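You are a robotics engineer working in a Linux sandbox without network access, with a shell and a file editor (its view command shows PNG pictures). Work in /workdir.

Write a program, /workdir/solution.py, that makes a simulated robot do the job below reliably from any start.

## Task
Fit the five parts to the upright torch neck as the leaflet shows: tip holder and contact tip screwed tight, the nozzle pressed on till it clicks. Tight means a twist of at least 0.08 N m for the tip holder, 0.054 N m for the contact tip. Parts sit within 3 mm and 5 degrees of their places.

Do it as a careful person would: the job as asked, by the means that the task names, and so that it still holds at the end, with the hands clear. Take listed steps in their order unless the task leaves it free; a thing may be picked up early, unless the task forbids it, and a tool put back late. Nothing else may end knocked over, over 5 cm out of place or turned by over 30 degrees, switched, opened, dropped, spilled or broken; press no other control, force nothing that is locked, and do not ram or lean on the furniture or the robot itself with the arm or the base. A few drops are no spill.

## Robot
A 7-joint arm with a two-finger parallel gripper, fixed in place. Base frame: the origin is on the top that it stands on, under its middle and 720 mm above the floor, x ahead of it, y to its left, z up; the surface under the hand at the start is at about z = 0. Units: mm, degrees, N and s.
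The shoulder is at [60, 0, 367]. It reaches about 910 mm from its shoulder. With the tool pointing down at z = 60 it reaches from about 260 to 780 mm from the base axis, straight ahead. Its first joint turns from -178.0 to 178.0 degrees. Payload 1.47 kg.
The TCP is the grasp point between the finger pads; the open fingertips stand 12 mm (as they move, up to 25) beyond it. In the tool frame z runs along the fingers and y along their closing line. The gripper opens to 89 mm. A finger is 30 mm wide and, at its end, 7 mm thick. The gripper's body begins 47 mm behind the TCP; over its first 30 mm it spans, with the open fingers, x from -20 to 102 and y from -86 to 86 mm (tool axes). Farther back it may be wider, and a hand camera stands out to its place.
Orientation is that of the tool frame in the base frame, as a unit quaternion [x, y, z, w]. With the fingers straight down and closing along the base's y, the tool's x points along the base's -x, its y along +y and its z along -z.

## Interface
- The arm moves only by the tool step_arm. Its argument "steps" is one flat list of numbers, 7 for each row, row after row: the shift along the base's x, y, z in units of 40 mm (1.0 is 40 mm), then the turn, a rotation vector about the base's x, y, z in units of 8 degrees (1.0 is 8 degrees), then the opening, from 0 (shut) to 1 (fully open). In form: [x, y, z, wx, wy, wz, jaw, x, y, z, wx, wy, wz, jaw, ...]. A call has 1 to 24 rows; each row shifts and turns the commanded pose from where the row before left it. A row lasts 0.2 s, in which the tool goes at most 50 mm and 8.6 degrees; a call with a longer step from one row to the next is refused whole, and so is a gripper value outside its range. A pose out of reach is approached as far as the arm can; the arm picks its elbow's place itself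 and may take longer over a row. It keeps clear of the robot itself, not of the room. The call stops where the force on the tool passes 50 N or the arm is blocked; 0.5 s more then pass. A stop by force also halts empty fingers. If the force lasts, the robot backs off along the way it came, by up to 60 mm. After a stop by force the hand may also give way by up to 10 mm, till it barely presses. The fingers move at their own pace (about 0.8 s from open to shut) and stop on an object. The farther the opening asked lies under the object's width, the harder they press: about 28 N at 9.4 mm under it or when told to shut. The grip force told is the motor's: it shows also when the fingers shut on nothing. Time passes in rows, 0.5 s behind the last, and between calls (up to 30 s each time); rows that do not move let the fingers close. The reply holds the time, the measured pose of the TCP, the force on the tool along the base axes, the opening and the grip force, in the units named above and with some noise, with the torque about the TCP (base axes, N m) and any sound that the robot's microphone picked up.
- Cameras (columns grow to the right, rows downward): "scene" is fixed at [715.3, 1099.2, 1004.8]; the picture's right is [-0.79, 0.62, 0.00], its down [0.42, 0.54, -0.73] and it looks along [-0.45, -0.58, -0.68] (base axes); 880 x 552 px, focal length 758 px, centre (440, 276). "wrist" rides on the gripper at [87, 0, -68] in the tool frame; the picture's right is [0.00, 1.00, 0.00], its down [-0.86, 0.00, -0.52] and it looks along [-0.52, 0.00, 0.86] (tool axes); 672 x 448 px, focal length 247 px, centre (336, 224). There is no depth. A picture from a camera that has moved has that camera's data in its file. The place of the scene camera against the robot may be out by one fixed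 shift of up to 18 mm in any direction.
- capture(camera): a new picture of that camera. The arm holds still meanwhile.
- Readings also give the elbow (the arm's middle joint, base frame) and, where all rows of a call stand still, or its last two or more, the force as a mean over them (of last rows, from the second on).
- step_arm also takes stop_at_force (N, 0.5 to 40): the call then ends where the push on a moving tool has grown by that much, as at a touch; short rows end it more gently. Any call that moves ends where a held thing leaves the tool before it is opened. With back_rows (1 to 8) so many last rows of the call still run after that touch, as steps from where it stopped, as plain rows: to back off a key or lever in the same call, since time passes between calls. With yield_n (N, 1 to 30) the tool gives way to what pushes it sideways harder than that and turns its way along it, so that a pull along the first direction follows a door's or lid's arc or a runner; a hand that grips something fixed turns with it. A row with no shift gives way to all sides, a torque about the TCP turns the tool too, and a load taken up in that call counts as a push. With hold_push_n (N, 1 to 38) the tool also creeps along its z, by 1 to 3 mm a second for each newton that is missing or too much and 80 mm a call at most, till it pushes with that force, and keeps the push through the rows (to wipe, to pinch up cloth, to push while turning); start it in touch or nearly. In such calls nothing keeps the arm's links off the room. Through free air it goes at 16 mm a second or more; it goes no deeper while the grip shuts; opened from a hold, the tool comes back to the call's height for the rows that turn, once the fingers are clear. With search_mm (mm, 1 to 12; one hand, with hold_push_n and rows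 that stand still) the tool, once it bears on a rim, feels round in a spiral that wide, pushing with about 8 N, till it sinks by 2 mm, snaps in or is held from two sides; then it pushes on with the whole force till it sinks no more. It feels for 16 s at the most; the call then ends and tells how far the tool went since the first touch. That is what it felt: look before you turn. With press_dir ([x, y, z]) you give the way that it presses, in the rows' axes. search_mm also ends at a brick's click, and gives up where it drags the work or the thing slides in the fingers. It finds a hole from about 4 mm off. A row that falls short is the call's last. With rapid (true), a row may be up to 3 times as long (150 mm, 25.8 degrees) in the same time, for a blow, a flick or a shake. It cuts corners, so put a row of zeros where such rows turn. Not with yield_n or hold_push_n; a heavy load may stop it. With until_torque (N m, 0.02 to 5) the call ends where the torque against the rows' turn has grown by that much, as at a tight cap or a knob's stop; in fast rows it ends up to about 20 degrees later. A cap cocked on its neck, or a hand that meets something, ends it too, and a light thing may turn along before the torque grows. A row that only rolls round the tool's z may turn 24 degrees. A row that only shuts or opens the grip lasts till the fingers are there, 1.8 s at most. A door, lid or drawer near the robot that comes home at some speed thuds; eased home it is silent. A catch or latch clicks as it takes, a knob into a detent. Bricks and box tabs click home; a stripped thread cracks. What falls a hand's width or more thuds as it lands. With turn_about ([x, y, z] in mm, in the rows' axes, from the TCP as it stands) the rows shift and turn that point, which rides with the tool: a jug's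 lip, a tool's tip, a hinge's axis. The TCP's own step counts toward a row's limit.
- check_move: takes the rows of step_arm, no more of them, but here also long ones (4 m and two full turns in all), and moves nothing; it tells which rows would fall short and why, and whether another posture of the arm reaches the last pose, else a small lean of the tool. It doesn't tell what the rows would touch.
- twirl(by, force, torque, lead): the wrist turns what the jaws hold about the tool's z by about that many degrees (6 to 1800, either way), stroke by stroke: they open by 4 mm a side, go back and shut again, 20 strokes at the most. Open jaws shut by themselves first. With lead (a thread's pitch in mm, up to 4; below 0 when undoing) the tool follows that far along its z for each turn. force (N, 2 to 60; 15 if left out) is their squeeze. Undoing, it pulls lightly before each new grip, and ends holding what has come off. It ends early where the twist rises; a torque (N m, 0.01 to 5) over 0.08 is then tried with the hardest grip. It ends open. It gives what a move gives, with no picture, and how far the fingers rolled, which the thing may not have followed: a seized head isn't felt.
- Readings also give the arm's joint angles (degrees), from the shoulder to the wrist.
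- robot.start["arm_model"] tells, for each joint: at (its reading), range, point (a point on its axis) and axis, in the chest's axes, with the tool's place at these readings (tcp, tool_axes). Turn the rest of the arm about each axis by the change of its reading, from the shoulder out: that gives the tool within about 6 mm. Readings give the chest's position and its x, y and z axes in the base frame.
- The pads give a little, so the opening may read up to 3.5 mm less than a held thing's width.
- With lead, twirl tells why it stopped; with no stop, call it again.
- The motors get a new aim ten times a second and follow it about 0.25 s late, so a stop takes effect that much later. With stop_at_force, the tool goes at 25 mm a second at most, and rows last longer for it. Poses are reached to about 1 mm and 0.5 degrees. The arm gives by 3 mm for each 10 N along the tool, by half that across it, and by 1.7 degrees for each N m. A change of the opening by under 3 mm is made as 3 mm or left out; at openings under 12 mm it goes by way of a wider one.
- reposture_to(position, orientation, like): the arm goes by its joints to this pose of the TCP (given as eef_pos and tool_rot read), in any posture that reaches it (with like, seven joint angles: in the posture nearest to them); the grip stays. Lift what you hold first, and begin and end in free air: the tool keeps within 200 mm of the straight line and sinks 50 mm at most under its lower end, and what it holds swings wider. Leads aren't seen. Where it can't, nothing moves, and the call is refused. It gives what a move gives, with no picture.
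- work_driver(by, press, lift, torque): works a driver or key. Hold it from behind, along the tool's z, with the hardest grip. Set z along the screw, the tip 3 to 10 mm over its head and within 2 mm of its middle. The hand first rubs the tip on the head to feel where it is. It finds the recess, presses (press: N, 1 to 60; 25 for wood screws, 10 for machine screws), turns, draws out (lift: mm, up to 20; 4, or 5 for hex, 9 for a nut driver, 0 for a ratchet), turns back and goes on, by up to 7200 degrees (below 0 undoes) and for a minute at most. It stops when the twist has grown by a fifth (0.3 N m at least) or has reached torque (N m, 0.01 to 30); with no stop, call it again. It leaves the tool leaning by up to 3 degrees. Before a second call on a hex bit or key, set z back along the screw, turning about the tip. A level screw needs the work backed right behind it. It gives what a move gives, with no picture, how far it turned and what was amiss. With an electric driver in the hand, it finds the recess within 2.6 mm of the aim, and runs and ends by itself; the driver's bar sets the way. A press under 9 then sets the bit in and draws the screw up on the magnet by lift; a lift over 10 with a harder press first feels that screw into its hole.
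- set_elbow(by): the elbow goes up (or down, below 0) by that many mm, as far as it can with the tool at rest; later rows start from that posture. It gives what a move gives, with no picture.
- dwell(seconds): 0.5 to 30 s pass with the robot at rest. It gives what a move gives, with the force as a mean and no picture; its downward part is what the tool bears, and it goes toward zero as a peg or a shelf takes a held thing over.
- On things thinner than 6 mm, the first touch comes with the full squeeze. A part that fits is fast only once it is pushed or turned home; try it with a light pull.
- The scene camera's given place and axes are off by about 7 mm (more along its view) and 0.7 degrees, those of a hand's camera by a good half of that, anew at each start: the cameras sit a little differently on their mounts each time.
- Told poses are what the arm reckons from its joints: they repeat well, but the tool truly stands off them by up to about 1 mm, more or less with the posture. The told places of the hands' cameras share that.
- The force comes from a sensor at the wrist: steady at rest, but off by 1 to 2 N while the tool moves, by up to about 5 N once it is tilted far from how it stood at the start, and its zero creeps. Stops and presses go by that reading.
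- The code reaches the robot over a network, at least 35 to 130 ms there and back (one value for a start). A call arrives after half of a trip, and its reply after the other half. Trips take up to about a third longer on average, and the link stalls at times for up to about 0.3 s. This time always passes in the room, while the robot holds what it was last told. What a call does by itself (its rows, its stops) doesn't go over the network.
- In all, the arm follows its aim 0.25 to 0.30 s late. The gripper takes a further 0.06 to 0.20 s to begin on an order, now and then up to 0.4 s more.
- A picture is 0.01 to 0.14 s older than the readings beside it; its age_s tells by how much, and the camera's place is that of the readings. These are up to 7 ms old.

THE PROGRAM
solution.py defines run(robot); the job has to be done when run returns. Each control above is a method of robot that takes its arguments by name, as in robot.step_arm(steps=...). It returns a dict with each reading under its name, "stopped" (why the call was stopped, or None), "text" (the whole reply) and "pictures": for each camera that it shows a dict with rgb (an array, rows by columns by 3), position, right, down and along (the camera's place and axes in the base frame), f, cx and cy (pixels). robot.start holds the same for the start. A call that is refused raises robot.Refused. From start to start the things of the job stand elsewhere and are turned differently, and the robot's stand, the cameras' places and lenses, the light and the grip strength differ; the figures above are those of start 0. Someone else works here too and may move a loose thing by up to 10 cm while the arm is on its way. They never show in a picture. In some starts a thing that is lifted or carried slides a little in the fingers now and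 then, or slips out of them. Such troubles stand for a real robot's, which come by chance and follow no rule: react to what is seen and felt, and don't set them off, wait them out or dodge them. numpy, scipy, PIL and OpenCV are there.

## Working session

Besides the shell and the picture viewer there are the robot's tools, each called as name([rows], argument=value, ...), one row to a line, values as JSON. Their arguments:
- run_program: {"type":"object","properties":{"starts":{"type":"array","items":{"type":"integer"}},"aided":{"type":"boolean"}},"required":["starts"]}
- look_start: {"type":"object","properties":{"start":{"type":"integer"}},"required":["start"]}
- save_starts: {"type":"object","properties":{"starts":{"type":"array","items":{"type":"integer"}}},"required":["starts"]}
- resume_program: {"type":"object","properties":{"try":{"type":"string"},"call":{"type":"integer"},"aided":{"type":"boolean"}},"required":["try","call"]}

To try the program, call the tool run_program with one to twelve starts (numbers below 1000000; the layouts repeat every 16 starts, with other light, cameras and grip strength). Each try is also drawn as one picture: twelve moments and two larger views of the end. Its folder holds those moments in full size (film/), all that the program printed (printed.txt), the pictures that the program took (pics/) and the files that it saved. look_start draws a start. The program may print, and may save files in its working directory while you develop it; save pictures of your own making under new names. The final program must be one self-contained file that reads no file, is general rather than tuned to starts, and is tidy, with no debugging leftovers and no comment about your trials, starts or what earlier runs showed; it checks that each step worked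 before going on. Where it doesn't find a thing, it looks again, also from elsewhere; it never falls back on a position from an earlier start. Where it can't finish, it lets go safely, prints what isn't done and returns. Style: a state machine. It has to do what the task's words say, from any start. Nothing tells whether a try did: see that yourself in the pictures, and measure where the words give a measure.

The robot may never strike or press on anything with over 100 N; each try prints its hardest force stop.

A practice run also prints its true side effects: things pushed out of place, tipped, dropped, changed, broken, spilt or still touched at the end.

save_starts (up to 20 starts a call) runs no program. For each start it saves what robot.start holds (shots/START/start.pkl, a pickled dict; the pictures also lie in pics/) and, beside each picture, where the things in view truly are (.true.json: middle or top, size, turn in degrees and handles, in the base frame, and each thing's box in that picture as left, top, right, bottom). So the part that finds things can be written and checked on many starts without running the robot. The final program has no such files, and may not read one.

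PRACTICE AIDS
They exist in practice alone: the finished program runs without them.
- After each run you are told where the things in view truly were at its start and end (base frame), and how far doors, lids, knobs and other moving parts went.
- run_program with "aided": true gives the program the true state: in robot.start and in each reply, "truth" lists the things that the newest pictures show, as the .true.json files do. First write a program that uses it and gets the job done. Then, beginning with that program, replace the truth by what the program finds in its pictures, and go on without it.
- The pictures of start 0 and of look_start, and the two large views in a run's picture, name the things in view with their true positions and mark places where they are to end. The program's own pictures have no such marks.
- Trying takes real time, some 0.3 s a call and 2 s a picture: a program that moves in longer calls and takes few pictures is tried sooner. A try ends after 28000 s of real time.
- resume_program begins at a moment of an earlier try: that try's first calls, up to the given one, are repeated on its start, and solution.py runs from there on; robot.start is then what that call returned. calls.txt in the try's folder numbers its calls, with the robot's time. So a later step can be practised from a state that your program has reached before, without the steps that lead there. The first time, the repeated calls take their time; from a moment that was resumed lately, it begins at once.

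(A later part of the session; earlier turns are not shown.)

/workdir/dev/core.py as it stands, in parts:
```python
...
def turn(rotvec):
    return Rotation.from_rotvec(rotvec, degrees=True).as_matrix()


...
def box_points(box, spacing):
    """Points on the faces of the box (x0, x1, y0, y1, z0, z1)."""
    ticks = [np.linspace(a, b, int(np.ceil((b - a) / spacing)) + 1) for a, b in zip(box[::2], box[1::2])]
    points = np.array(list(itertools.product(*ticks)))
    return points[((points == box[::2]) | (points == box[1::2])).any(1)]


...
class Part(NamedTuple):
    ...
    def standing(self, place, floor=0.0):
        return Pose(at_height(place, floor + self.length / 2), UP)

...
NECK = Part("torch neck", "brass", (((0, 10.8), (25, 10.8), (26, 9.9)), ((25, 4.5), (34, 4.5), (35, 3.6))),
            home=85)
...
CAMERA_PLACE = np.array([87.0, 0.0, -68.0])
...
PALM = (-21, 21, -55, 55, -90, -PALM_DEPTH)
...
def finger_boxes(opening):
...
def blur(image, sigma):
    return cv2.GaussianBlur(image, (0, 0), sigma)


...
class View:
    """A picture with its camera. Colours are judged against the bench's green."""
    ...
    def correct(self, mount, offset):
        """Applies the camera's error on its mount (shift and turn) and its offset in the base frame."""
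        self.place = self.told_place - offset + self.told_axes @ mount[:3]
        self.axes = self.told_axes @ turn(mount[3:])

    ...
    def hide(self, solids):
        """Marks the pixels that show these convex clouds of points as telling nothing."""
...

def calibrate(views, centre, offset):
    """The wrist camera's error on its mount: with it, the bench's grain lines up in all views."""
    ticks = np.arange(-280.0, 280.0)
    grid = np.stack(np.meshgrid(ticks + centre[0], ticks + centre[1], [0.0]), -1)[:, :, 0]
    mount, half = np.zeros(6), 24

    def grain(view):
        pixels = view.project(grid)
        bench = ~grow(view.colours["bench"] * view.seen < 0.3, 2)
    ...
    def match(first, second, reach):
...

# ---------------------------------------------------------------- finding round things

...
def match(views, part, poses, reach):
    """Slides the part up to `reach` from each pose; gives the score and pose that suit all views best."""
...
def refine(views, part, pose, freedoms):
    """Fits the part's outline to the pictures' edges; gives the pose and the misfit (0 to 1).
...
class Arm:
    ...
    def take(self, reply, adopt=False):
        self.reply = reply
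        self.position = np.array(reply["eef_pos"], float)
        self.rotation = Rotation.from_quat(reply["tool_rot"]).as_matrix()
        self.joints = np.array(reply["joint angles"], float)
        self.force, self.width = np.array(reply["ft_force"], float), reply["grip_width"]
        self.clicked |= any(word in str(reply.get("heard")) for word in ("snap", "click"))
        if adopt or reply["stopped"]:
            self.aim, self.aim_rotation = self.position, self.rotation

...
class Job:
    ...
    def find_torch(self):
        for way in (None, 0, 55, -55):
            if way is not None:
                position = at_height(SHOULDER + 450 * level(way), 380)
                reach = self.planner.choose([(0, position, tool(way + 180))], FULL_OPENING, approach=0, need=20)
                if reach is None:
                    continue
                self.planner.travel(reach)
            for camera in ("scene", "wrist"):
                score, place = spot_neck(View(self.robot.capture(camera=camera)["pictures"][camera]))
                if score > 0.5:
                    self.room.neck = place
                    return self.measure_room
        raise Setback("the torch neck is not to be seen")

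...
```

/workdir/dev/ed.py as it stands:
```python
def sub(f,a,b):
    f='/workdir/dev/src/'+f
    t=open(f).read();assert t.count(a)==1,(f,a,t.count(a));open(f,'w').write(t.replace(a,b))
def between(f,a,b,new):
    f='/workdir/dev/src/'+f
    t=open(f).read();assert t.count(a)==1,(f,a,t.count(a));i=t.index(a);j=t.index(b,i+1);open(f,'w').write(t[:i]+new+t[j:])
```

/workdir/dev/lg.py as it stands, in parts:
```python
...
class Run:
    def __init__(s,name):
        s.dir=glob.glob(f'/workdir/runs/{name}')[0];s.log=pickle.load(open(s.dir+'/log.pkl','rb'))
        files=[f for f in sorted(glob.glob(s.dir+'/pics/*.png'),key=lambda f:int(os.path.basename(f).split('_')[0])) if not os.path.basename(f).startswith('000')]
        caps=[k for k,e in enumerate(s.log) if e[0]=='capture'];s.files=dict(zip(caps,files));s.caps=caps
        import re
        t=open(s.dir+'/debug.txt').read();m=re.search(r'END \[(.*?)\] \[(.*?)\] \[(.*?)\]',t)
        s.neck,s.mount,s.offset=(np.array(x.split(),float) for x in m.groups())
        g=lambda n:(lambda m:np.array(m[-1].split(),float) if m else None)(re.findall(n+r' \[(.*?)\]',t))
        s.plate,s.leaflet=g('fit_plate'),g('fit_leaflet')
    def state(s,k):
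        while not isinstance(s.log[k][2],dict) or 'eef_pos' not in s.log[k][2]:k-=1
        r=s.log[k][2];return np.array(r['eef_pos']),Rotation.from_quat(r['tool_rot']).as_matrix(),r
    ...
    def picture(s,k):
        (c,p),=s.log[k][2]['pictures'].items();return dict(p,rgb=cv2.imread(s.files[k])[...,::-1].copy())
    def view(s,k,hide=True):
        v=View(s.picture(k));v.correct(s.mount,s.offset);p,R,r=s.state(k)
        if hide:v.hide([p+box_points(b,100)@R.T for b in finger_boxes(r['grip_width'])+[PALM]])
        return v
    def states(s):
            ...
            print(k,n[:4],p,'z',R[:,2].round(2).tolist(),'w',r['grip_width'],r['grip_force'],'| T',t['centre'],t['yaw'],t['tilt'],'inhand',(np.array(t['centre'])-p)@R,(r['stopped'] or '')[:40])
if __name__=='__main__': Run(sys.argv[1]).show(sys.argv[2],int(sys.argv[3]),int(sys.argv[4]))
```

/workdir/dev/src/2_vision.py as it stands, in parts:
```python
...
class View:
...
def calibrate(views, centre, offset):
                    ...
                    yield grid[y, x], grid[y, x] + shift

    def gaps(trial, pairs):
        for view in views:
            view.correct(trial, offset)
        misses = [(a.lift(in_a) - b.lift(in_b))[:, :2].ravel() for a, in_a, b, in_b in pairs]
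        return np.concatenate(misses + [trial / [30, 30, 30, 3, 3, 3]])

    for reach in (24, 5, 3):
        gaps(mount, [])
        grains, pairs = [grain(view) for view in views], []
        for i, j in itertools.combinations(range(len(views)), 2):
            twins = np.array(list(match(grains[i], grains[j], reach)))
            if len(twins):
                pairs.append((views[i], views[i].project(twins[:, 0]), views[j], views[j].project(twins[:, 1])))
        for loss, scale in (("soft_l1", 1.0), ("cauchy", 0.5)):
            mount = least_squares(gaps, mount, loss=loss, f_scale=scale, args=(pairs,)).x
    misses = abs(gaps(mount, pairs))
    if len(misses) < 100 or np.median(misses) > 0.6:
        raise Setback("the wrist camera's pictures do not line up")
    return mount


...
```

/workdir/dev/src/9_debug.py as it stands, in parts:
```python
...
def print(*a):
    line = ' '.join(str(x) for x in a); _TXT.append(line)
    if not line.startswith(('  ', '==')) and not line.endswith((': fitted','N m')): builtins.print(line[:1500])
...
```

View /workdir/dev/v.png

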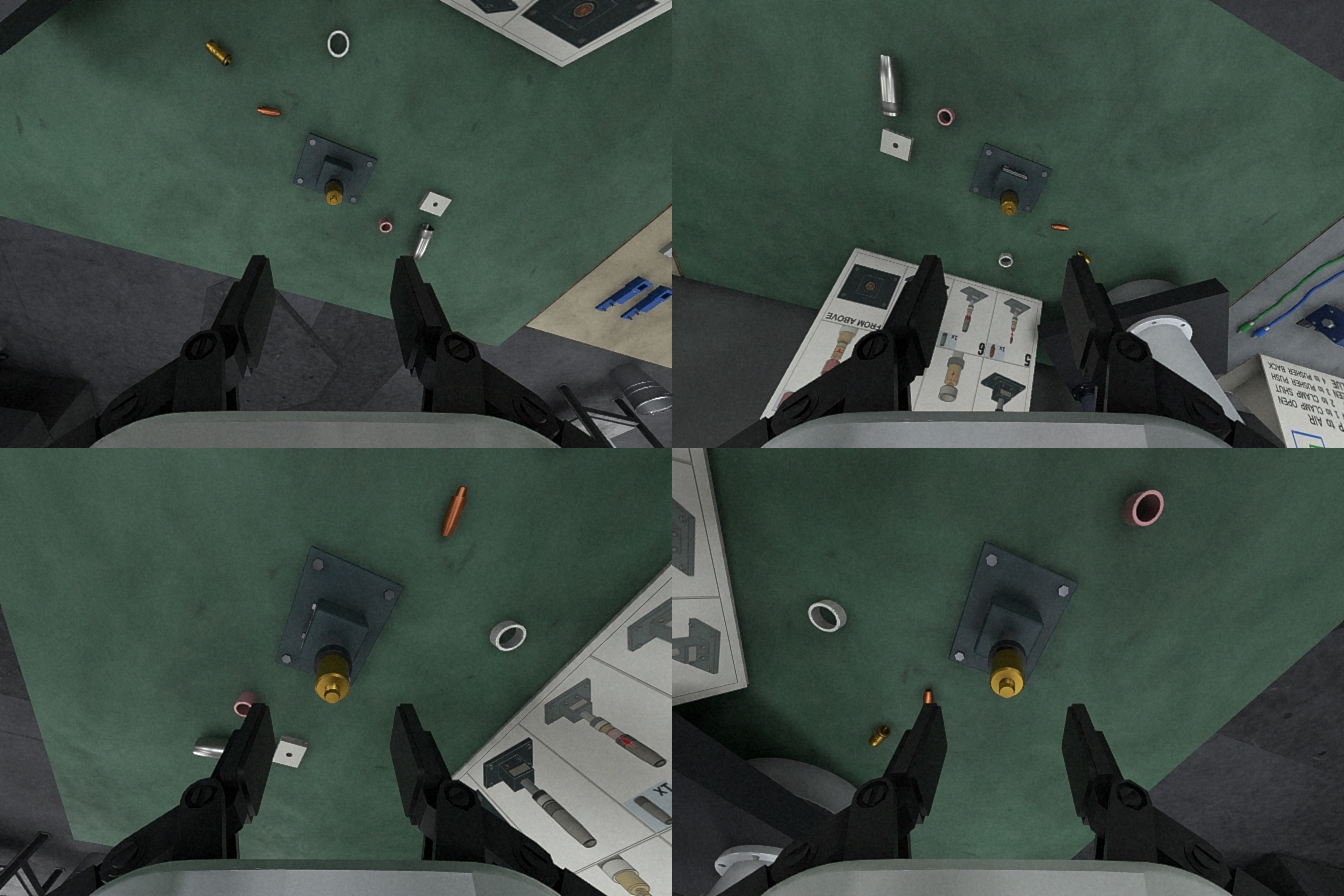

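```bash
cd /workdir/dev && cat core.py | head -20; cat build.sh; cat > calchk.py <<'E'
"""Replays the calibration on logged runs."""
import sys,re,time
from lg import *
import core
from multiprocessing import Pool
def attempts(name):
    r=Run(name)
    return r,[s[2] for s in r.states() if s[0]=='measure_room' and len(s[2])==8]
def prep(r,ks):
    views=[];offs=[]
    for k in ks:
        v=View(r.picture(k));p,R,rep=r.state(k)
        v.hide([p+box_points(b,100)@R.T for b in finger_boxes(rep['grip_width'])+[PALM]]);views.append(v)
        offs.append(v.told_place-p-R@CAMERA_PLACE)
    return views,np.mean(offs[4:],0)*[1,1,0]
src=open('/workdir/dev/src/2_vision.py').read()
def variant(*subs):
    s=src[src.index('def calibrate'):src.index('# ---------------------------------------------------------------- finding round')]
    s=re.sub(r'    if len\(misses\) <.*\n.*\n    return mount','    return mount,len(misses),np.median(misses)',s)
    for a,b in subs:
        assert a in s,a
        s=s.replace(a,b)
    g=dict(core.__dict__);exec(s,g);return g['calibrate']
SUBS=eval(sys.argv[2]) if len(sys.argv)>2 else []
def one(job):
    name,i=job;r,A=attempts(name);views,off=prep(r,A[i])
    t=time.process_time();m,n,med=variant(*SUBS)(views,r.neck,off);t=time.process_time()-t
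    _,neck=match(views[4:],NECK,[NECK.standing(r.neck,NECK.home)],10)
    neck,mis=refine(views[4:],NECK,neck,[[3,0,0,0,0,0],[0,3,0,0,0,0],[0,0,1,0,0,0]])
    g=views[0].rgb.mean(2);b=views[0].colours['bench']>0.9;noise=np.median(abs(g-blur(g,1.0))[b])/np.median(g[b])*100
    return f'{name} {i} noise {noise:.2f} n {n} med {med:.2f} dm {np.round(m-r.mount,2).tolist()} neck {np.round(neck.centre-r.neck-[0,0,102.5],2).tolist()} mis {mis:.2f} {t:.1f}s'
if __name__=='__main__':
    jobs=[]
    for d in sorted(glob.glob('/workdir/runs/'+sys.argv[1])):
        n=os.path.basename(d)
        try: jobs+=[(n,i) for i in range(len(attempts(n)[1]))]
        except Exception as e: print(n,e)
    cv2.setNumThreads(1)
    with Pool(os.cpu_count()) as p:
        for l in p.imap(one,jobs):print(l)
E
nproc; OMP_NUM_THREADS=1 python calchk.py '04[046]_*'
```

```text
"""Builds up a welding torch's head: ring, tip holder, diffuser, contact tip and nozzle.

Lengths are in mm, angles in degrees, forces in N and twists in N m, all in the base frame.
"""
import contextlib
import functools
import itertools
from typing import NamedTuple

import cv2
import numpy as np
from scipy.optimize import least_squares
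from scipy.spatial.transform import Rotation

UP = np.array([0.0, 0.0, 1.0])


class Setback(Exception):
    """A step did not go as planned; the job may go on after a fresh look."""

cd /workdir; cat dev/src/[1-5]_*.py > dev/core.py
if [ "$1" = final ]; then cp dev/core.py solution.py; else cat dev/core.py dev/src/9_debug.py > solution.py; fi
python -m py_compile solution.py && wc -l solution.py
2
040_start24 0 noise 0.73 n 4314 med 0.38 dm [0.04, -0.01, -0.06, 0.0, -0.0, 0.01] neck [-0.0, 0.0, 0.22] mis 0.30 3.7s
040_start25 0 noise 1.11 n 2962 med 0.26 dm [-0.01, 0.0, -0.03, -0.0, -0.01, 0.01] neck [0.05, 0.05, 0.48] mis 0.35 2.9s
040_start26 0 noise 1.30 n 3180 med 0.35 dm [0.0, 0.0, -0.01, -0.0, -0.0, 0.0] neck [0.06, -0.03, 0.2] mis 0.32 3.6s
040_start27 0 noise 1.42 n 2060 med 0.35 dm [0.04, 0.03, 0.04, 0.0, -0.01, 0.0] neck [-0.06, -0.06, 0.2] mis 0.43 3.3s
040_start28 0 noise 1.03 n 3462 med 0.35 dm [-0.01, -0.01, -0.01, 0.0, 0.0, -0.0] neck [0.02, -0.03, 0.0] mis 0.30 3.7s
040_start29 0 noise 0.65 n 4104 med 0.24 dm [0.0, -0.0, 0.01, -0.01, -0.0, 0.0] neck [0.01, -0.0, 0.07] mis 0.24 3.6s
040_start30 0 noise 0.77 n 4438 med 0.37 dm [0.01, 0.01, 0.0, 0.01, 0.0, -0.0] neck [-0.02, -0.0, -0.09] mis 0.37 3.7s
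040_start31 0 noise 1.21 n 1902 med 0.48 dm [0.06, -0.0, 0.1, 0.0, -0.02, 0.02] neck [-0.02, 0.01, -0.14] mis 0.30 3.2s
044_start32 0 noise 0.51 n 4748 med 0.19 dm [0.0, 0.0, 0.03, 0.0, 0.0, -0.0] neck [-0.02, 0.01, -0.17] mis 0.31 3.8s
044_start33 0 noise 1.74 n 1542 med 0.44 dm [0.02, 0.02, 0.05, 0.01, -0.0, -0.0] neck [-0.0, 0.03, 0.11] mis 0.34 3.6s
044_start34 0 noise 0.89 n 4162 med 0.19 dm [0.01, 0.01, 0.01, 0.01, -0.0, -0.0] neck [-0.02, 0.0, 0.07] mis 0.32 3.5s
044_start35 0 noise 0.70 n 4348 med 0.25 dm [-0.0, -0.01, -0.0, -0.0, -0.0, -0.01] neck [0.01, -0.01, -0.07] mis 0.29 3.4s
044_start36 0 noise 0.69 n 4306 med 0.21 dm [0.02, -0.01, 0.01, -0.0, -0.0, 0.0] neck [0.01, -0.01, -0.18] mis 0.31 3.6s
044_start37 0 noise 0.60 n 3860 med 0.23 dm [-0.0, -0.01, -0.02, -0.0, -0.0, 0.0] neck [-0.0, 0.01, -0.13] mis 0.36 3.4s
044_start38 0 noise 0.65 n 3932 med 0.18 dm [-0.01, -0.0, -0.02, -0.0, 0.01, -0.01] neck [-0.01, 0.01, -0.05] mis 0.34 3.4s
044_start39 0 noise 1.14 n 2882 med 0.27 dm [0.02, -0.02, 0.01, -0.0, -0.0, -0.0] neck [-0.01, 0.02, 0.04] mis 0.34 2.9s
046_start40 0 noise 0.94 n 4020 med 0.30 dm [0.0, -0.02, 0.0, -0.0, -0.0, 0.0] neck [0.0, -0.01, 0.07] mis 0.34 3.5s
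046_start41 0 noise 1.12 n 2726 med 0.30 dm [-0.03, -0.03, 0.03, -0.0, 0.0, -0.0] neck [0.09, -0.01, 0.27] mis 0.36 2.7s
046_start42 0 noise 1.93 n 994 med 0.37 dm [0.01, 0.03, -0.04, -0.0, -0.0, 0.01] neck [0.05, 0.0, 0.07] mis 0.33 3.4s
046_start43 0 noise 0.93 n 3508 med 0.38 dm [0.02, 0.01, 0.01, -0.0, 0.0, 0.0] neck [-0.04, 0.0, -0.3] mis 0.34 3.5s
046_start44 0 noise 0.52 n 4138 med 0.24 dm [0.0, 0.0, 0.01, -0.01, -0.0, -0.0] neck [0.0, -0.0, -0.04] mis 0.27 3.6s
046_start45 0 noise 1.65 n 1266 med 0.44 dm [-0.05, -0.06, -0.05, -0.02, -0.0, 0.02] neck [-0.0, -0.03, 0.1] mis 0.33 3.5s
046_start46 0 noise 0.66 n 4286 med 0.21 dm [0.0, -0.0, -0.01, -0.0, -0.0, 0.0] neck [0.04, -0.0, -0.14] mis 0.42 3.6s
046_start47 0 noise 0.54 n 3840 med 0.22 dm [-0.02, 0.0, 0.02, 0.0, 0.0, 0.0] neck [-0.08, 0.04, -0.25] mis 0.35 3.2s
046_start48 0 noise 1.24 n 4512 med 0.23 dm [0.02, -0.02, -0.0, 0.0, -0.01, 0.01] neck [-0.02, -0.0, 0.09] mis 0.37 3.9s
046_start49 0 noise 1.50 n 1680 med 0.75 dm [-0.48, 0.1, -0.16, 0.02, 0.06, -0.04] neck [0.13, 0.01, 0.76] mis 0.42 4.0s
046_start49 1 noise 1.46 n 1960 med 0.68 dm [-0.47, -0.15, 0.43, 0.0, 0.05, -0.01] neck [0.12, -0.16, 0.56] mis 0.45 3.8s
046_start49 2 noise 1.52 n 1678 med 0.73 dm [-0.51, 0.45, -0.08, 0.06, 0.06, -0.02] neck [0.1, 0.42, 0.32] mis 0.45 4.1s
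046_start49 3 noise 1.59 n 1820 med 0.61 dm [-0.08, -0.3, 1.14, -0.01, -0.08, 0.32] neck [0.07, 0.12, 0.26] mis 0.40 3.9s
046_start49 4 noise 1.47 n 1802 med 0.66 dm [-0.63, -0.0, -0.53, -0.01, 0.15, -0.23] neck [-0.13, 0.27, 1.01] mis 0.39 3.8s
046_start49 5 noise 1.57 n 1810 med 0.68 dm [-0.18, -0.09, 0.3, 0.0, -0.01, 0.06] neck [-0.18, 0.18, 0.75] mis 0.39 3.8s
046_start49 6 noise 1.59 n 1836 med 0.67 dm [0.05, -0.14, -0.05, -0.02, -0.09, 0.27] neck [0.02, 0.13, 0.62] mis 0.45 3.7s
046_start49 7 noise 1.45 n 1748 med 0.65 dm [-0.0, 0.29, -0.55, 0.03, -0.03, 0.16] neck [0.18, 0.1, 1.17] mis 0.40 3.8s
046_start49 8 noise 1.41 n 1898 med 0.71 dm [0.24, -0.05, 0.74, 0.02, -0.08, 0.18] neck [-0.31, 0.15, 0.87] mis 0.37 3.9s
046_start49 9 noise 1.46 n 1872 med 0.70 dm [-0.13, 0.03, 0.0, 0.01, 0.0, 0.02] neck [0.05, 0.14, 1.08] mis 0.37 3.8s
046_start49 10 noise 1.52 n 1752 med 0.72 dm [-0.71, 0.29, -1.06, 0.01, 0.15, -0.19] neck [0.01, 0.16, 0.61] mis 0.48 3.7s
046_start49 11 noise 1.48 n 1796 med 0.69 dm [-0.12, 0.19, -0.19, 0.0, -0.03, 0.09] neck [-0.1, 0.23, 0.51] mis 0.46 4.0s
046_start49 12 noise 1.51 n 1828 med 0.62 dm [-0.0, -0.08, 0.1, -0.01, -0.0, 0.02] neck [0.05, -0.01, 0.76] mis 0.41 3.9s
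046_start50 0 noise 0.57 n 4040 med 0.23 dm [-0.0, -0.0, -0.0, -0.0, 0.0, -0.01] neck [-0.03, 0.06, 0.22] mis 0.32 3.3s
046_start51 0 noise 1.21 n 2916 med 0.35 dm [-0.0, -0.0, -0.01, -0.0, 0.01, 0.0] neck [0.0, -0.0, 0.16] mis 0.25 3.3s
```

```bash
cd /workdir/dev && cat > calchk2.py <<'E'
import sys; sys.argv=sys.argv[:1]
from calchk import *
for name,i in (('046_start49',0),('046_start49',5),('046_start42',0),('040_start31',0),('046_start45',0)):
    r,A=attempts(name)
    # wrong on purpose: no fitting allowed to start from the coarse level, large false mount error
    for err in ([20,0,0,0,0,0],[0,0,25,0,0,0],[0,0,0,0,0,4],[15,15,15,3,3,3]):
        views,off=prep(r,A[i])
        for v in views:
            v.told_place=v.told_place+v.told_axes@np.array(err[:3],float); v.told_axes=v.told_axes@turn(np.array(err[3:],float))
        try:
            m,n,med=variant()(views,r.neck,off); print(name,err,'n',n,'med',round(med,2),'left',np.round(m+err-r.mount,1))
        except Exception as e: print(name,err,e)
    # a tilt of the told poses in the base frame
    views,off=prep(r,A[i])
    f=variant(('np.zeros(6), 24','np.zeros(8), 24'),('view.correct(trial, offset)','view.correct(trial[:6], offset); view.axes = turn([*trial[6:], 0]) @ view.axes'),('[30, 30, 30, 3, 3, 3]','[30, 30, 30, 3, 3, 3, 3, 3]'))
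    m,n,med=f(views,r.neck,off);print(name,'with tilt',n,round(med,2),np.round(m,2).tolist())
E
OMP_NUM_THREADS=1 python calchk2.py
```

```text
046_start49 [20, 0, 0, 0, 0, 0] n 1702 med 0.74 left [-0.5  0.1 -0.   0.   0.1 -0. ]
046_start49 [0, 0, 25, 0, 0, 0] n 1706 med 0.76 left [-0.5  0.2 -0.3  0.   0.1 -0. ]
046_start49 [0, 0, 0, 0, 0, 4] n 1688 med 0.75 left [-0.3 -0.   0.   0.   0.1 -0. ]
046_start49 [15, 15, 15, 3, 3, 3] n 56 med 0.54 left [-324.6   12.8  -10.2   -0.8   -0.4    2. ]
046_start49 with tilt 1840 0.63 [1.4, 2.37, -6.0, -0.01, -0.01, -0.37, 0.39, 0.08]
046_start49 [20, 0, 0, 0, 0, 0] n 1826 med 0.67 left [-0.2 -0.   0.3  0.  -0.   0.1]
046_start49 [0, 0, 25, 0, 0, 0] n 1808 med 0.68 left [-0.2 -0.1  0.2  0.  -0.   0. ]
046_start49 [0, 0, 0, 0, 0, 4] n 1808 med 0.68 left [-0.  -0.2  0.3 -0.  -0.   0.1]
046_start49 [15, 15, 15, 3, 3, 3] n 180 med 0.52 left [-195.2   70.6   25.9   -0.3   -0.2    1.5]
046_start49 with tilt 1980 0.57 [1.5, 2.24, -5.95, -0.04, -0.05, -0.26, 0.38, 0.04]
046_start42 [20, 0, 0, 0, 0, 0] n 184 med 0.32 left [23.1 -1.  -0.9  0.  -0.1  0.5]
046_start42 [0, 0, 25, 0, 0, 0] n 994 med 0.37 left [-0.  0. -0. -0. -0.  0.]
046_start42 [0, 0, 0, 0, 0, 4] n 992 med 0.38 left [-0.1  0.3 -0.   0.  -0.   0. ]
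046_start42 [15, 15, 15, 3, 3, 3] n 204 med 0.32 left [12.  10.3  5.9  0.   0.   0.1]
046_start42 with tilt 1026 0.37 [-3.57, -1.62, 13.74, -0.01, 0.13, -0.09, -0.05, 0.03]
040_start31 [20, 0, 0, 0, 0, 0] n 1898 med 0.47 left [ 0.1 -0.   0.1  0.  -0.   0. ]
040_start31 [0, 0, 25, 0, 0, 0] n 1896 med 0.47 left [ 0.1 -0.   0.1  0.  -0.   0. ]
040_start31 [0, 0, 0, 0, 0, 4] n 1904 med 0.48 left [-0.1  0.   0.1  0.  -0.   0. ]
040_start31 [15, 15, 15, 3, 3, 3] n 328 med 0.45 left [17.4  2.2  2.5  0.1 -0.   0.3]
040_start31 with tilt 1910 0.47 [-0.1, -1.99, 0.38, 0.1, 0.08, -0.04, 0.03, -0.06]
046_start45 [20, 0, 0, 0, 0, 0] n 1264 med 0.44 left [-0.  -0.1 -0.1 -0.  -0.   0. ]
046_start45 [0, 0, 25, 0, 0, 0] n 1264 med 0.44 left [-0.  -0.1 -0.1 -0.  -0.   0. ]
046_start45 [0, 0, 0, 0, 0, 4] n 1258 med 0.44 left [ 0.1 -0.1 -0.1 -0.  -0.   0. ]
046_start45 [15, 15, 15, 3, 3, 3] n 270 med 0.43 left [ 13.  -92.7 -49.8   0.1  -0.3   0.7]
046_start45 with tilt 1282 0.35 [0.87, 2.01, -9.89, 0.18, 0.03, 0.42, 0.11, -0.1]
```

```bash
cd /workdir && for s in 42 45 46 48 49; do echo "--- $s"; f=runs/046_start$s/debug.txt; n=$(grep -n "shut to 0.0" $f | head -1 | cut -d: -f1); sed -n "$((n-24)),$((n+60))p" $f | grep "identify\|refine\|shut to\|== take\|candidates" | cut -c1-170 | head -12; done
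```

```text
--- 42
   refine (P([320.2  102.77   6.  ] az0.0 el90.0) 0.13) 0.0s
   refine (P([320.2  102.77   6.  ] az0.0 el-90.0) 0.13) 0.0s
   identify (0.99 P([320.2  102.77   6.  ] az0.0 el90.0) 1.00) 0.1s
   refine (P([320.32 102.94   6.  ] az0.0 el90.0) 0.11) 0.0s
   refine (P([320.32 102.94   6.  ] az0.0 el-90.0) 0.11) 0.0s
   identify (1.00 P([320.32 102.94   6.  ] az0.0 el90.0) 1.00) 0.2s
== take insulating ring held None truth None
   refine (P([320.36 103.09   6.  ] az0.0 el90.0) 0.13) 0.0s
insulating ring: the fingers shut to 0.0 mm, which is not its width
   candidates ((0.99 P([334.54  22.9    6.  ] az0.0 el90.0)) (0.53 P([706.79 178.65  14.  ] az165.0 el0.0)) (0.49 P([756.29 164.4   14.  ] az30.0 el0.0)) (0.28 P([312.79 
   refine (P([334.37  23.83   6.  ] az0.0 el90.0) 0.07) 0.0s
   refine (P([334.37  23.83   6.  ] az0.0 el-90.0) 0.07) 0.0s
--- 45
   refine (P([ 382.47 -128.58    5.9 ] az109.4 el0.0) 0.21) 0.0s
   refine (P([ 382.44 -128.24    5.9 ] az-71.1 el0.0) 0.34) 0.0s
   identify (0.95 P([ 382.47 -128.58    5.9 ] az109.4 el0.0) 2.64) 0.2s
== take contact tip held None truth None
   refine (P([ 382.59 -128.91    5.9 ] az109.7 el0.0) 0.13) 0.0s
contact tip: the fingers shut to 0.0 mm, which is not its width
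   candidates ((0.90 P([372.14 -35.89   5.9 ] az105.0 el0.0))) 0.2s
   refine (P([372.16 -36.16   5.9 ] az-70.7 el0.0) 0.29) 0.0s
   refine (P([372.28 -36.4    5.9 ] az110.1 el0.0) 0.24) 0.0s
   identify (0.93 P([372.28 -36.4    5.9 ] az110.1 el0.0) 1.04) 0.1s
   refine (P([372.08 -36.36   5.9 ] az-71.4 el0.0) 0.38) 0.0s
   refine (P([372.17 -36.73   5.9 ] az109.1 el0.0) 0.34) 0.0s
--- 46
   refine (P([509.52 407.28   7.9 ] az-26.3 el0.0) 0.19) 0.0s
   identify (0.89 P([509.97 407.05   7.9 ] az153.5 el0.0) 4.90) 0.1s
   refine (P([509.86 406.93   7.9 ] az153.7 el0.0) 0.21) 0.0s
   refine (P([509.59 407.06   7.9 ] az-26.1 el0.0) 0.24) 0.0s
   identify (0.89 P([509.86 406.93   7.9 ] az153.7 el0.0) 5.48) 0.2s
== take tip holder held None truth None
   refine (P([509.99 407.33   7.9 ] az153.8 el0.0) 0.16) 0.0s
tip holder: the fingers shut to 0.0 mm, which is not its width
   candidates ((0.90 P([583.52 430.95   7.9 ] az0.0 el0.0))) 0.2s
   refine (P([582.24 431.62   7.9 ] az-176.8 el0.0) 0.19) 0.0s
   refine (P([582.18 431.61   7.9 ] az3.2 el0.0) 0.19) 0.0s
   identify (0.90 P([582.24 431.62   7.9 ] az-176.8 el0.0) 7.16) 0.1s
--- 48
   refine (P([ 48.84 441.91   7.9 ] az-67.2 el0.0) 0.25) 0.0s
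   identify (0.92 P([ 48.84 441.91   7.9 ] az-67.2 el0.0) 6.72) 0.1s
   refine (P([ 48.75 441.98   7.9 ] az-67.2 el0.0) 0.25) 0.0s
   refine (P([ 48.84 441.73   7.9 ] az113.1 el0.0) 0.24) 0.0s
   identify (0.91 P([ 48.75 441.98   7.9 ] az-67.2 el0.0) 6.23) 0.2s
== take tip holder held None truth None
   refine (P([ 48.96 442.4    7.9 ] az-67.7 el0.0) 0.18) 0.0s
tip holder: the fingers shut to 0.0 mm, which is not its width
   candidates ((0.91 P([ 11.34 477.94   7.9 ] az120.0 el0.0))) 0.2s
   refine (P([ 11.36 477.87   7.9 ] az121.2 el0.0) 0.40) 0.0s
   refine (P([ 10.73 478.79   7.9 ] az-58.9 el0.0) 0.38) 0.0s
   identify (0.87 P([ 10.73 478.79   7.9 ] az-58.9 el0.0) 3.75) 0.1s
--- 49
   refine (P([566.25 197.6   10.  ] az0.0 el90.0) 0.52) 0.0s
   refine (P([566.25 197.6   10.  ] az0.0 el-90.0) 0.52) 0.0s
   identify (0.98 P([566.25 197.6   10.  ] az0.0 el90.0) 1.00) 0.1s
   refine (P([566.49 197.58  10.  ] az0.0 el90.0) 0.53) 0.0s
   refine (P([566.49 197.58  10.  ] az0.0 el-90.0) 0.53) 0.0s
   identify (0.97 P([566.49 197.58  10.  ] az0.0 el90.0) 1.00) 0.1s
== take gas diffuser held None truth None
   refine (P([566.57 197.91  10.  ] az0.0 el90.0) 0.50) 0.0s
gas diffuser: the fingers shut to 0.0 mm, which is not its width
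   candidates ((0.95 P([494.32 236.99  10.  ] az0.0 el90.0))) 0.3s
   refine (P([493.39 237.97  10.  ] az0.0 el90.0) 0.52) 0.0s
   refine (P([493.39 237.97  10.  ] az0.0 el-90.0) 0.52) 0.0s
```

```bash
cd /workdir/dev && cat > calchk3.py <<'E'
import sys; sys.argv=sys.argv[:1]
from calchk import *
P=('return mount,len(misses),np.median(misses)','return mount,len(misses),np.median(misses),sum(len(p[1])>=3 for p in pairs)')
V={'now':[P],'wide':[P,('(24, 5, 3)','(40, 5, 3)')],'wide1.6':[P,('(24, 5, 3)','(40, 5, 3)'),('(1.2, 5)','(1.6, 7)')],'wide2':[P,('(24, 5, 3)','(40, 5, 3)'),('(1.2, 5)','(2.0, 8)')]}
def job(a):
    name,i,err,extra=a;r,A=attempts(name);out=f'{name} {err} +noise{extra}:'
    for k,subs in V.items():
        rng=np.random.default_rng(1)
        pic=r.picture
        r.picture=lambda k,pic=pic:(lambda p:dict(p,rgb=np.clip(p['rgb']+extra*rng.standard_normal(p['rgb'].shape[:2]+(1,)),0,255)))(pic(k))
        views,off=prep(r,A[i]);r.picture=pic
        for v in views:
            v.told_place=v.told_place+v.told_axes@np.array(err[:3],float); v.told_axes=v.told_axes@turn(np.array(err[3:],float))
        t=time.process_time()
        try:
            m,n,med,pairs=variant(*subs)(views,r.neck,off); out+=f'\n    {k:8} n {n} pairs {pairs} med {med:.2f} left {np.round(m+err-r.mount,1)} {time.process_time()-t:.1f}s'
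        except Exception as e: out+=f' {k} {e}'
    return out
if __name__=='__main__':
    cv2.setNumThreads(1)
    jobs=[(n,0,e,x) for n in ('046_start49','046_start42','046_start45','044_start32') for e,x in (([0]*6,0),([0]*6,3),([20,0,0,0,0,0],0),([15,15,15,3,3,3],0))]
    with Pool(2) as p:
        for l in p.imap(job,jobs):print(l)
E
OMP_NUM_THREADS=1 python calchk3.py
```

```text
046_start49 [0, 0, 0, 0, 0, 0] +noise0:
    now      n 1680 pairs 28 med 0.75 left [-0.5  0.1 -0.2  0.   0.1 -0. ] 4.4s
    wide     n 1692 pairs 28 med 0.76 left [-0.5  0.1 -0.2  0.   0.1 -0. ] 3.6s
    wide1.6  n 3380 pairs 28 med 0.84 left [-0.6 -0.   1.2  0.   0.1  0. ] 3.1s
    wide2    n 3672 pairs 28 med 0.88 left [-0.6 -0.   1.   0.   0.1  0. ] 3.6s
046_start49 [0, 0, 0, 0, 0, 0] +noise3:
    now      n 490 pairs 26 med 0.73 left [-0.8  0.2 -1.2 -0.   0.1 -0.1] 4.4s
    wide     n 514 pairs 26 med 0.77 left [-0.5  0.1 -0.6 -0.   0.1 -0.1] 3.6s
    wide1.6  n 2034 pairs 28 med 0.87 left [-0.7  0.1  0.4  0.   0.1 -0.1] 3.2s
    wide2    n 2838 pairs 28 med 0.91 left [-0.6  0.1  0.6  0.   0.1 -0. ] 3.7s
046_start49 [20, 0, 0, 0, 0, 0] +noise0:
    now      n 1702 pairs 28 med 0.74 left [-0.5  0.1 -0.   0.   0.1 -0. ] 3.7s
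    wide     n 1694 pairs 28 med 0.76 left [-0.5  0.1 -0.2  0.   0.1 -0. ] 3.3s
    wide1.6  n 3368 pairs 28 med 0.84 left [-0.6 -0.   1.2  0.   0.1  0. ] 3.2s
    wide2    n 3668 pairs 28 med 0.89 left [-0.6 -0.   1.1  0.   0.1  0. ] 3.4s
046_start49 [15, 15, 15, 3, 3, 3] +noise0:
    now      n 56 pairs 4 med 0.54 left [-324.6   12.8  -10.2   -0.8   -0.4    2. ] 2.5s
    wide     n 1722 pairs 28 med 0.74 left [ 0.1 -0.5  0.8  0.   0.   0.1] 3.2s
    wide1.6  n 484 pairs 4 med 0.87 left [30.8  8.   9.6  0.1 -0.3  2.6] 2.9s
    wide2    n 506 pairs 4 med 0.83 left [34.4  2.7  7.9  0.  -0.3  3.4] 3.0s
046_start42 [0, 0, 0, 0, 0, 0] +noise0:
    now      n 994 pairs 28 med 0.37 left [ 0.  0. -0. -0. -0.  0.] 3.6s
    wide     n 1000 pairs 28 med 0.37 left [-0.  0. -0. -0. -0.  0.] 2.8s
    wide1.6  n 2706 pairs 28 med 0.52 left [ 0.1 -0.   0.  -0.  -0.   0.1] 2.9s
    wide2    n 3150 pairs 28 med 0.63 left [ 0.  -0.1  0.1 -0.  -0.   0.1] 3.1s
046_start42 [0, 0, 0, 0, 0, 0] +noise3:
    now      n 254 pairs 21 med 0.35 left [ 0.2  0.3 -0.8  0.  -0.   0. ] 3.5s
    wide     n 250 pairs 21 med 0.34 left [ 0.3  0.3 -0.6  0.  -0.   0. ] 2.8s
    wide1.6  n 1550 pairs 28 med 0.64 left [ 0.1 -0.  -0.2 -0.  -0.   0.1] 3.0s
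    wide2    n 2364 pairs 28 med 0.71 left [ 0.1  0.   0.1  0.  -0.1  0.2] 3.1s
046_start42 [20, 0, 0, 0, 0, 0] +noise0:
    now      n 184 pairs 4 med 0.32 left [23.1 -1.  -0.9  0.  -0.1  0.5] 2.9s
    wide     n 994 pairs 28 med 0.37 left [ 0.   0.  -0.1 -0.  -0.   0. ] 2.8s
    wide1.6  n 2706 pairs 28 med 0.53 left [ 0.  -0.   0.1 -0.  -0.   0.1] 3.0s
    wide2    n 3146 pairs 28 med 0.63 left [ 0.  -0.1  0.1 -0.  -0.   0.1] 3.0s
046_start42 [15, 15, 15, 3, 3, 3] +noise0:
    now      n 204 pairs 4 med 0.32 left [12.  10.3  5.9  0.   0.   0.1] 2.6s
    wide     n 996 pairs 28 med 0.37 left [-0.8  0.9 -0.2  0.  -0.   0. ] 2.7s
    wide1.6  n 438 pairs 4 med 0.49 left [13.1  0.   0.4  0.  -0.   0.2] 2.7s
    wide2    n 464 pairs 4 med 0.59 left [42.3 -1.1  2.5  0.1 -0.1  0.5] 2.6s
046_start45 [0, 0, 0, 0, 0, 0] +noise0:
    now      n 1266 pairs 28 med 0.44 left [-0.  -0.1 -0.1 -0.  -0.   0. ] 3.6s
    wide     n 1266 pairs 28 med 0.44 left [-0.  -0.1 -0.1 -0.  -0.   0. ] 3.0s
    wide1.6  n 3074 pairs 28 med 0.59 left [-0.   0.  -0.1 -0.  -0.   0.1] 3.2s
    wide2    n 3528 pairs 28 med 0.67 left [-0.1  0.  -0.1 -0.  -0.   0.1] 3.5s
046_start45 [0, 0, 0, 0, 0, 0] +noise3:
    now      n 310 pairs 25 med 0.47 left [ 0.2  0.   0.3  0.  -0.1  0.1] 3.6s
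    wide     n 306 pairs 25 med 0.47 left [ 0.2  0.   0.4  0.  -0.1  0.1] 3.1s
    wide1.6  n 1910 pairs 28 med 0.65 left [ 0.  -0.   0.1 -0.  -0.   0.1] 3.4s
    wide2    n 2754 pairs 28 med 0.75 left [-0.  -0.1  0.1 -0.  -0.   0.1] 3.5s
046_start45 [20, 0, 0, 0, 0, 0] +noise0:
    now      n 1264 pairs 28 med 0.44 left [-0.  -0.1 -0.1 -0.  -0.   0. ] 3.6s
    wide     n 1266 pairs 28 med 0.45 left [-0.  -0.1 -0.1 -0.  -0.   0. ] 2.8s
    wide1.6  n 3064 pairs 28 med 0.59 left [-0.1  0.  -0.1 -0.  -0.   0.1] 2.8s
    wide2    n 3536 pairs 28 med 0.67 left [-0.1  0.  -0.1 -0.  -0.   0.1] 3.0s
046_start45 [15, 15, 15, 3, 3, 3] +noise0:
    now      n 270 pairs 4 med 0.43 left [ 13.  -92.7 -49.8   0.1  -0.3   0.7] 2.8s
    wide     n 1272 pairs 28 med 0.45 left [ 0.5 -0.6 -0.1 -0.   0.   0. ] 2.7s
    wide1.6  n 544 pairs 4 med 0.53 left [ 24.9 -10.6  -4.1   0.   -0.1   0.7] 2.6s
    wide2    n 38 pairs 2 med 0.42 left [ 0.9  3.8 61.   2.6  5.3 -2.9] 2.3s
044_start32 [0, 0, 0, 0, 0, 0] +noise0:
    now      n 4748 pairs 28 med 0.19 left [ 0.  0.  0.  0.  0. -0.] 3.8s
    wide     n 4748 pairs 28 med 0.19 left [ 0.  0.  0.  0.  0. -0.] 3.6s
    wide1.6  n 4706 pairs 28 med 0.23 left [ 0. -0.  0.  0.  0. -0.] 3.7s
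    wide2    n 4660 pairs 28 med 0.26 left [ 0.  -0.   0.1  0.   0.  -0. ] 3.6s
044_start32 [0, 0, 0, 0, 0, 0] +noise3:
    now      n 1792 pairs 28 med 0.41 left [-0.  -0.2  0.3 -0.   0.  -0. ] 3.7s
    wide     n 1796 pairs 28 med 0.40 left [-0.  -0.1  0.3 -0.   0.  -0. ] 3.6s
    wide1.6  n 3876 pairs 28 med 0.50 left [-0.  -0.1  0.1 -0.   0.  -0.1] 3.8s
    wide2    n 4244 pairs 28 med 0.55 left [-0.  -0.1  0.2 -0.   0.  -0.1] 3.8s
044_start32 [20, 0, 0, 0, 0, 0] +noise0:
    now      n 820 pairs 4 med 0.18 left [21.3 -3.2 -1.8  0.   0.  -0.1] 3.6s
    wide     n 4748 pairs 28 med 0.19 left [ 0.  0.  0.  0.  0. -0.] 3.2s
    wide1.6  n 4706 pairs 28 med 0.23 left [ 0. -0.  0.  0.  0. -0.] 3.2s
    wide2    n 4660 pairs 28 med 0.26 left [ 0.  -0.   0.1  0.   0.  -0. ] 3.2s
044_start32 [15, 15, 15, 3, 3, 3] +noise0:
    now      n 844 pairs 4 med 0.18 left [43.1 -5.7  0.3  0.   0.  -0. ] 3.4s
    wide     n 840 pairs 4 med 0.19 left [ 41.  -10.5  -2.4   0.    0.   -0. ] 2.9s
    wide1.6  n 868 pairs 6 med 0.22 left [42.7 -8.  -1.   0.   0.  -0. ] 3.1s
    wide2    n 844 pairs 5 med 0.24 left [ 41.9 -11.9  -3.1   0.   -0.   -0. ] 3.3s
```

```bash
cd /workdir/dev && python - <<'E'
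from ed import *
sub('2_vision.py', "    for reach in (24, 5, 3):", "    for reach in (40, 5, 3):")
sub('2_vision.py', """    misses = abs(gaps(mount, pairs))
    if len(misses) < 100 or np.median(misses) > 0.6:
""", """    misses = abs(gaps(mount, pairs))
    if sum(len(pixels) >= 3 for _, pixels, _, _ in pairs) < 1.5 * len(views) or np.median(misses) > 1.3:
""")
E
sed -i "s/r'    if len\\\\(misses\\\\) </r'    if sum\\\\(len/" calchk.py; grep -n "re.sub" calchk.py; cd .. && sh dev/build.sh && cd dev && OMP_NUM_THREADS=1 python calchk.py '0[34]*_start*' 2>&1 | grep noise | awk '{print $1,$2,$4,$6,$8,$17,$18,$19,$21}' | column -t | head -90; cat src/3_room.py
```

```text
19:    s=re.sub(r'    if sum\(len.*\n.*\n    return mount','    return mount,len(misses),np.median(misses)',s)
1878 solution.py
# ---------------------------------------------------------------- what is where

class Room:
    """The fixed things as simple solids, and the loose ones as layers that no picture has seen through."""
    CELL, REACH = 2.0, 520.0
    LAYERS = ((1.5, 10.0), (10.0, 16.0), (16.0, 22.0), (22.0, 30.0))   # height tested, and the layer's top

    def __init__(self):
        self.neck = self.plate = self.leaflet = self.wall = self.cells = self.filled = self.fields = None
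        self.torch_top = NECK.home + NECK.length

    def furnish(self, plate, leaflet):
        """The wall is square to the plate, and behind both the leaflet and the robot's platform."""
        self.plate, self.leaflet = plate, leaflet
        normal = min((level(plate[2] + angle) for angle in (0, 90, 180, 270)), key=lambda way: way @ level(leaflet[2]))
        self.wall = normal, (np.concatenate(self.fixed_solids()) @ normal).max()

    def local(self, points, placing):
        return (points - [placing[0], placing[1], 0]) @ turn([0, 0, placing[2]])

    def off_plate(self, points):
        """How far outside the plate's edge these points are, seen from above."""
        return box_distance(self.local(points * [1, 1, 0], self.plate), PLATE[:4] + (-99, 99))

    def fixed_solids(self):
        """Clouds of points for the fixed things that can stand between the camera and the bench."""
        wide, foot = LEAFLET_HALF_WIDTH + 8, LEAFLET_FOOT + 6
        ridge = np.linspace([LEAFLET_RIDGE, -wide, LEAFLET_HEIGHT], [LEAFLET_RIDGE, wide, LEAFLET_HEIGHT], 12)
        wedge = np.linspace(np.r_[ridge * [0, 1, 0] + [foot, 0, 0], ridge * [0, 1, 0] - [foot, 0, 0]],
                            np.r_[ridge, ridge], 8)
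        return [box_points(PLATFORM, 40), placed(wedge.reshape(-1, 3), self.leaflet)[0]]

    def torch_solids(self):
        pole = Part("", "", (((0, 14.5), (self.torch_top, 14.5)),))
        return [placed(box_points(PEDESTAL, 60), self.plate)[0]] + pole.solids(pole.standing(self.neck))

    def forget_loose_things(self):
        ticks = np.arange(-self.REACH, self.REACH, self.CELL)
        self.cells = np.stack(np.meshgrid(ticks + self.neck[0], ticks + self.neck[1], [0.0]), -1)[:, :, 0]
        self.filled = np.ones((len(self.LAYERS),) + self.cells.shape[:2], bool)
        self.fields = None

    def carve(self, view):
        """Clears the cells through which the picture shows the bench or the plate."""
        on_plate = np.zeros(view.seen.shape, np.uint8)
        fill_hull(on_plate, view.project(placed(box_points(PLATE[:4] + (0, PLATE_TOP), 200), self.plate)[0]))
        bare = np.maximum(view.colours["bench"], grow(on_plate, 2) * view.colours["plate"]) * view.seen
        for layer, (height, _) in zip(self.filled, self.LAYERS):
            layer[layer] = sample(bare, view.project(self.cells[layer] + height * UP)) < 0.7
        self.fields = None

    def mark(self, place, radius, filled):
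        self.filled[:, np.linalg.norm((self.cells - place)[..., :2], axis=2) < radius] = filled
        self.fields = None

    def leave_out(self, part, pose):
        """Takes the part that is being handled off the obstacles, and with it a loose thing that it rests on."""
        reach, margin = part.length / 2 - part.radius / 2, 30 if self.perch_height(part, pose) else 5
        for step in np.linspace(-reach, reach, 9) if pose.lying else [0]:
            self.mark(pose.centre + step * pose.axis, 1.15 * part.radius + margin, False)

    def loose_distance(self, points):
        if self.fields is None:
            specks = np.ones((2, 2), np.uint8)
            layers = [cv2.morphologyEx(layer.view(np.uint8), cv2.MORPH_OPEN, specks) for layer in self.filled]
            self.fields = [(cv2.distanceTransform(1 - layer, cv2.DIST_L2, 5) - 0.5) * self.CELL for layer in layers]
        where = (points - self.cells[0, 0])[..., :2] / self.CELL
        return np.min([np.hypot(np.maximum(sample(field, where), 0), np.maximum(points[..., 2] - top, 0))
                       for field, (_, top) in zip(self.fields, self.LAYERS)], 0)

    def fixed_distance(self, points):
        gaps = [box_distance(points, PLATFORM), post_distance(points, (0, 0), 125, 70),
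                post_distance(points, SHOULDER, 80, 440), post_distance(points, (-85, 165), 50, 2000)]
        if self.leaflet is None:
            return np.min(gaps + [points[..., 2] - LEAFLET_HEIGHT], 0)
        x, y, z = np.moveaxis(self.local(points, self.leaflet), -1, 0)
        slope = unit(np.array([LEAFLET_HEIGHT, LEAFLET_FOOT - LEAFLET_RIDGE]))
        leaflet = np.max([slope[0] * (x - LEAFLET_FOOT) + slope[1] * z, -x - LEAFLET_FOOT,
                          abs(y) - LEAFLET_HALF_WIDTH, z - LEAFLET_HEIGHT], 0) - 6
        local = self.local(points, self.plate)
        bolts = post_distance(np.where([True, True, False], abs(local), local), BOLT_PLACE, BOLT_RADIUS, BOLT_TOP)
        stand = [box_distance(local, box) for box in (PLATE, PEDESTAL, PEDESTAL_SCREWS)]
        stand += [bolts, post_distance(points, self.neck, 15, self.torch_top)]
        return np.min(gaps + stand + [leaflet, self.wall[1] - points @ self.wall[0]], 0)

    def distance(self, points):
        """From each point to the nearest thing other than the bench's top."""
        gaps = self.fixed_distance(points)
        return gaps if self.filled is None else np.minimum(gaps, self.loose_distance(points))

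    def bench_area(self):
        """The cells inside the outline of all the bare bench that has been seen."""
        bare = ~grow(self.filled[0], 4)
        count, labels, stats, _ = cv2.connectedComponentsWithStats(bare.view(np.uint8))
        area = np.zeros(bare.shape, np.uint8)
        if count > 1:
            fill_hull(area, np.argwhere(labels == 1 + stats[1:, 4].argmax())[:, ::-1])
        return area > 0

    def resting_poses(self, part, place, headings, reach):
        """How the part can rest within `reach` of the place: standing or lying, on the bench or the plate."""
        off = self.off_plate(place)
        poses = []
        for floor in [0.0] * int(off > -reach) + [PLATE_TOP] * int(off < reach):
            poses += [part.standing(place, floor)]
            poses += [Pose(at_height(place, floor + part.radius), level(heading)) for heading in headings]
        return poses

    def leaning_poses(self, part, pose):
        """The lying pose, and next to the plate also those with one end up on its edge."""
        if not self.touches_plate(part, pose, margin=5):
            return [pose]
        slopes = np.array([-1.5, -1, 1, 1.5]) * min(PLATE_TOP / part.length, 0.3)
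        return [pose] + [Pose(at_height(pose.centre, part.radius + abs(slope) * part.length / 2.5),
                              unit(at_height(pose.axis, slope))) for slope in slopes]

    def touches_plate(self, part, pose, margin=2):
        spine = pose.centre + np.linspace(-0.5, 0.5, 9)[:, None] * part.length * pose.axis
        return self.off_plate(spine).min() < margin

    def perch_height(self, part, pose):
        """Height of the loose thing that the part rests on or leans against; 0 where there is none."""
        depth = part.radius - abs(pose.axis[2]) * part.length / 4 if pose.lying else part.length / 2
        return 0.0 if pose.centre[2] - depth < 2.5 or self.touches_plate(part, pose) else pose.centre[2] - depth

    def on_bench(self, part, pose):
        return not (self.touches_plate(part, pose) or self.perch_height(part, pose))

    def ways_out(self, part, pose, length):
        """Strokes along which the part can slide; first those that end in the open and don't set it rolling."""
        body = np.concatenate([part.circle(pose, height, part.radius, 12) for height in np.linspace(0, part.length, 9)])
        ways = np.array([level(heading_of(pose.axis) + angle) for angle in range(0, 360, 15)])
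        gaps = self.distance(body + np.linspace(0, length * ways, 16)[:, :, None]).min(2)
        ends = at_height(pose.centre, 3) + length * ways
        merit = (np.minimum(self.distance(ends), 30) + np.minimum(self.distance(ends + 100 * UP), 90) / 2
                 - np.maximum(np.linalg.norm(ends - self.neck, axis=1) - 220, 0) + 8 * abs(ways @ pose.axis))
        return [length * ways[k] for k in np.argsort(-merit) if gaps[:, k].min() > min(gaps[0, k], 1.5) - 0.7]

    def candidates(self, part, views):
        """Poses at which the views agree on something with the part's colour and shape, the best first."""
        cells, pitch = self.cells[::2, ::2], 2 * self.CELL
        in_reach = (grow(self.bench_area(), 4)[::2, ::2] & (np.linalg.norm((cells - SHOULDER)[..., :2], axis=2) < 820)
                    & (self.fixed_distance(cells + 90 * UP) > 0))
        votes = np.zeros(in_reach.shape, np.float32)
        for height in [min(part.radius, part.length / 2)] + [part.length] * part.mirrors:
            hits, seen = np.sum([view.shows(part.colour, cells[in_reach] + height * UP) for view in views], 0)
            votes[in_reach] = np.maximum(votes[in_reach], (hits / np.maximum(seen, 1.5)) ** 2)
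        votes, found = blur(votes, 0.7 * part.radius / pitch), []
        for _ in range(16):
            _, top, _, (column, row) = cv2.minMaxLoc(votes)
            if top < 0.04:
                break
            cv2.circle(votes, (column, row), int(24 / pitch), 0, -1)
            reach, place = 12 + part.length / 4, cells[row, column]
            nearest = sorted(views, key=lambda view: -view.scale(place) * view.shows(part.colour, place[None])[1][0])
            score, pose = match(nearest[:4], part, self.resting_poses(part, place, range(0, 180, 15), 0.1), reach)
            near = [np.linalg.norm(pose.centre - other.centre) <= 25 for _, other in found]
            if all(score > rival for rival, _ in itertools.compress(found, near)):
                found = [entry for entry, is_near in zip(found, near) if not is_near] + [(score, pose)]
        return sorted(found, key=lambda entry: -entry[0])

    def identify(self, views, part, place, reach):
        """The part's pose near this place in close views: (score, pose, how sure its way round is)."""
        resting = self.resting_poses(part, place, range(0, 360, 15), 12)
        score, pose = match(views, part, resting, reach)
        if len(views) > 1 and score < 0.8:
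            raised = match_raised(views, part, match(views[-1:], part, resting, reach)[1])
            if raised[0] > max(score + 0.12, 0.75):
                score, pose = raised
        ways = [pose, pose.reversed()]
        if pose.lying:
            for k, way in enumerate(ways):
                swivels = [Pose(way.centre, turn(angle * UP) @ way.axis) for angle in range(-8, 9, 4)]
                found, ways[k] = match(views, part, sum((self.leaning_poses(part, each) for each in swivels), []), 5)
                score = max(score, found)
        (pose, misfit), (other, other_misfit) = (self.fit(views, part, way) for way in ways)
        if part.two_way:
            return score, pose if pose.lying else Pose(pose.centre, UP), 1.0
        if part is HOLDER and pose.lying:
            lead = np.mean([band_contrast(view, pose) for view in views]) / 0.15
        elif part is HOLDER:
            lead = (4.55 - np.mean([mouth_radius(view, pose) for view in views])) / 0.25
        else:
            lead = (other_misfit - misfit) / 0.05
        return score, pose if lead > 0 else other, abs(lead)

    def fit(self, views, part, pose):
        """Sharpens a pose; a single view cannot tell how high the part rests on another thing or how it leans."""
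        freedoms = [[5, 0, 0, 0, 0, 0], [0, 5, 0, 0, 0, 0], [0, 0, 0, 0, 0, 10 * pose.lying]]
        if len(views) > 1 and not self.on_bench(part, pose):
            freedoms += [[0, 0, 2, 0, 0, 0], [0, 0, 0, *(8 * pose.lying * across(pose.axis)[0])]]
        return refine(views, part, pose, freedoms)
bash: column: command not found
```

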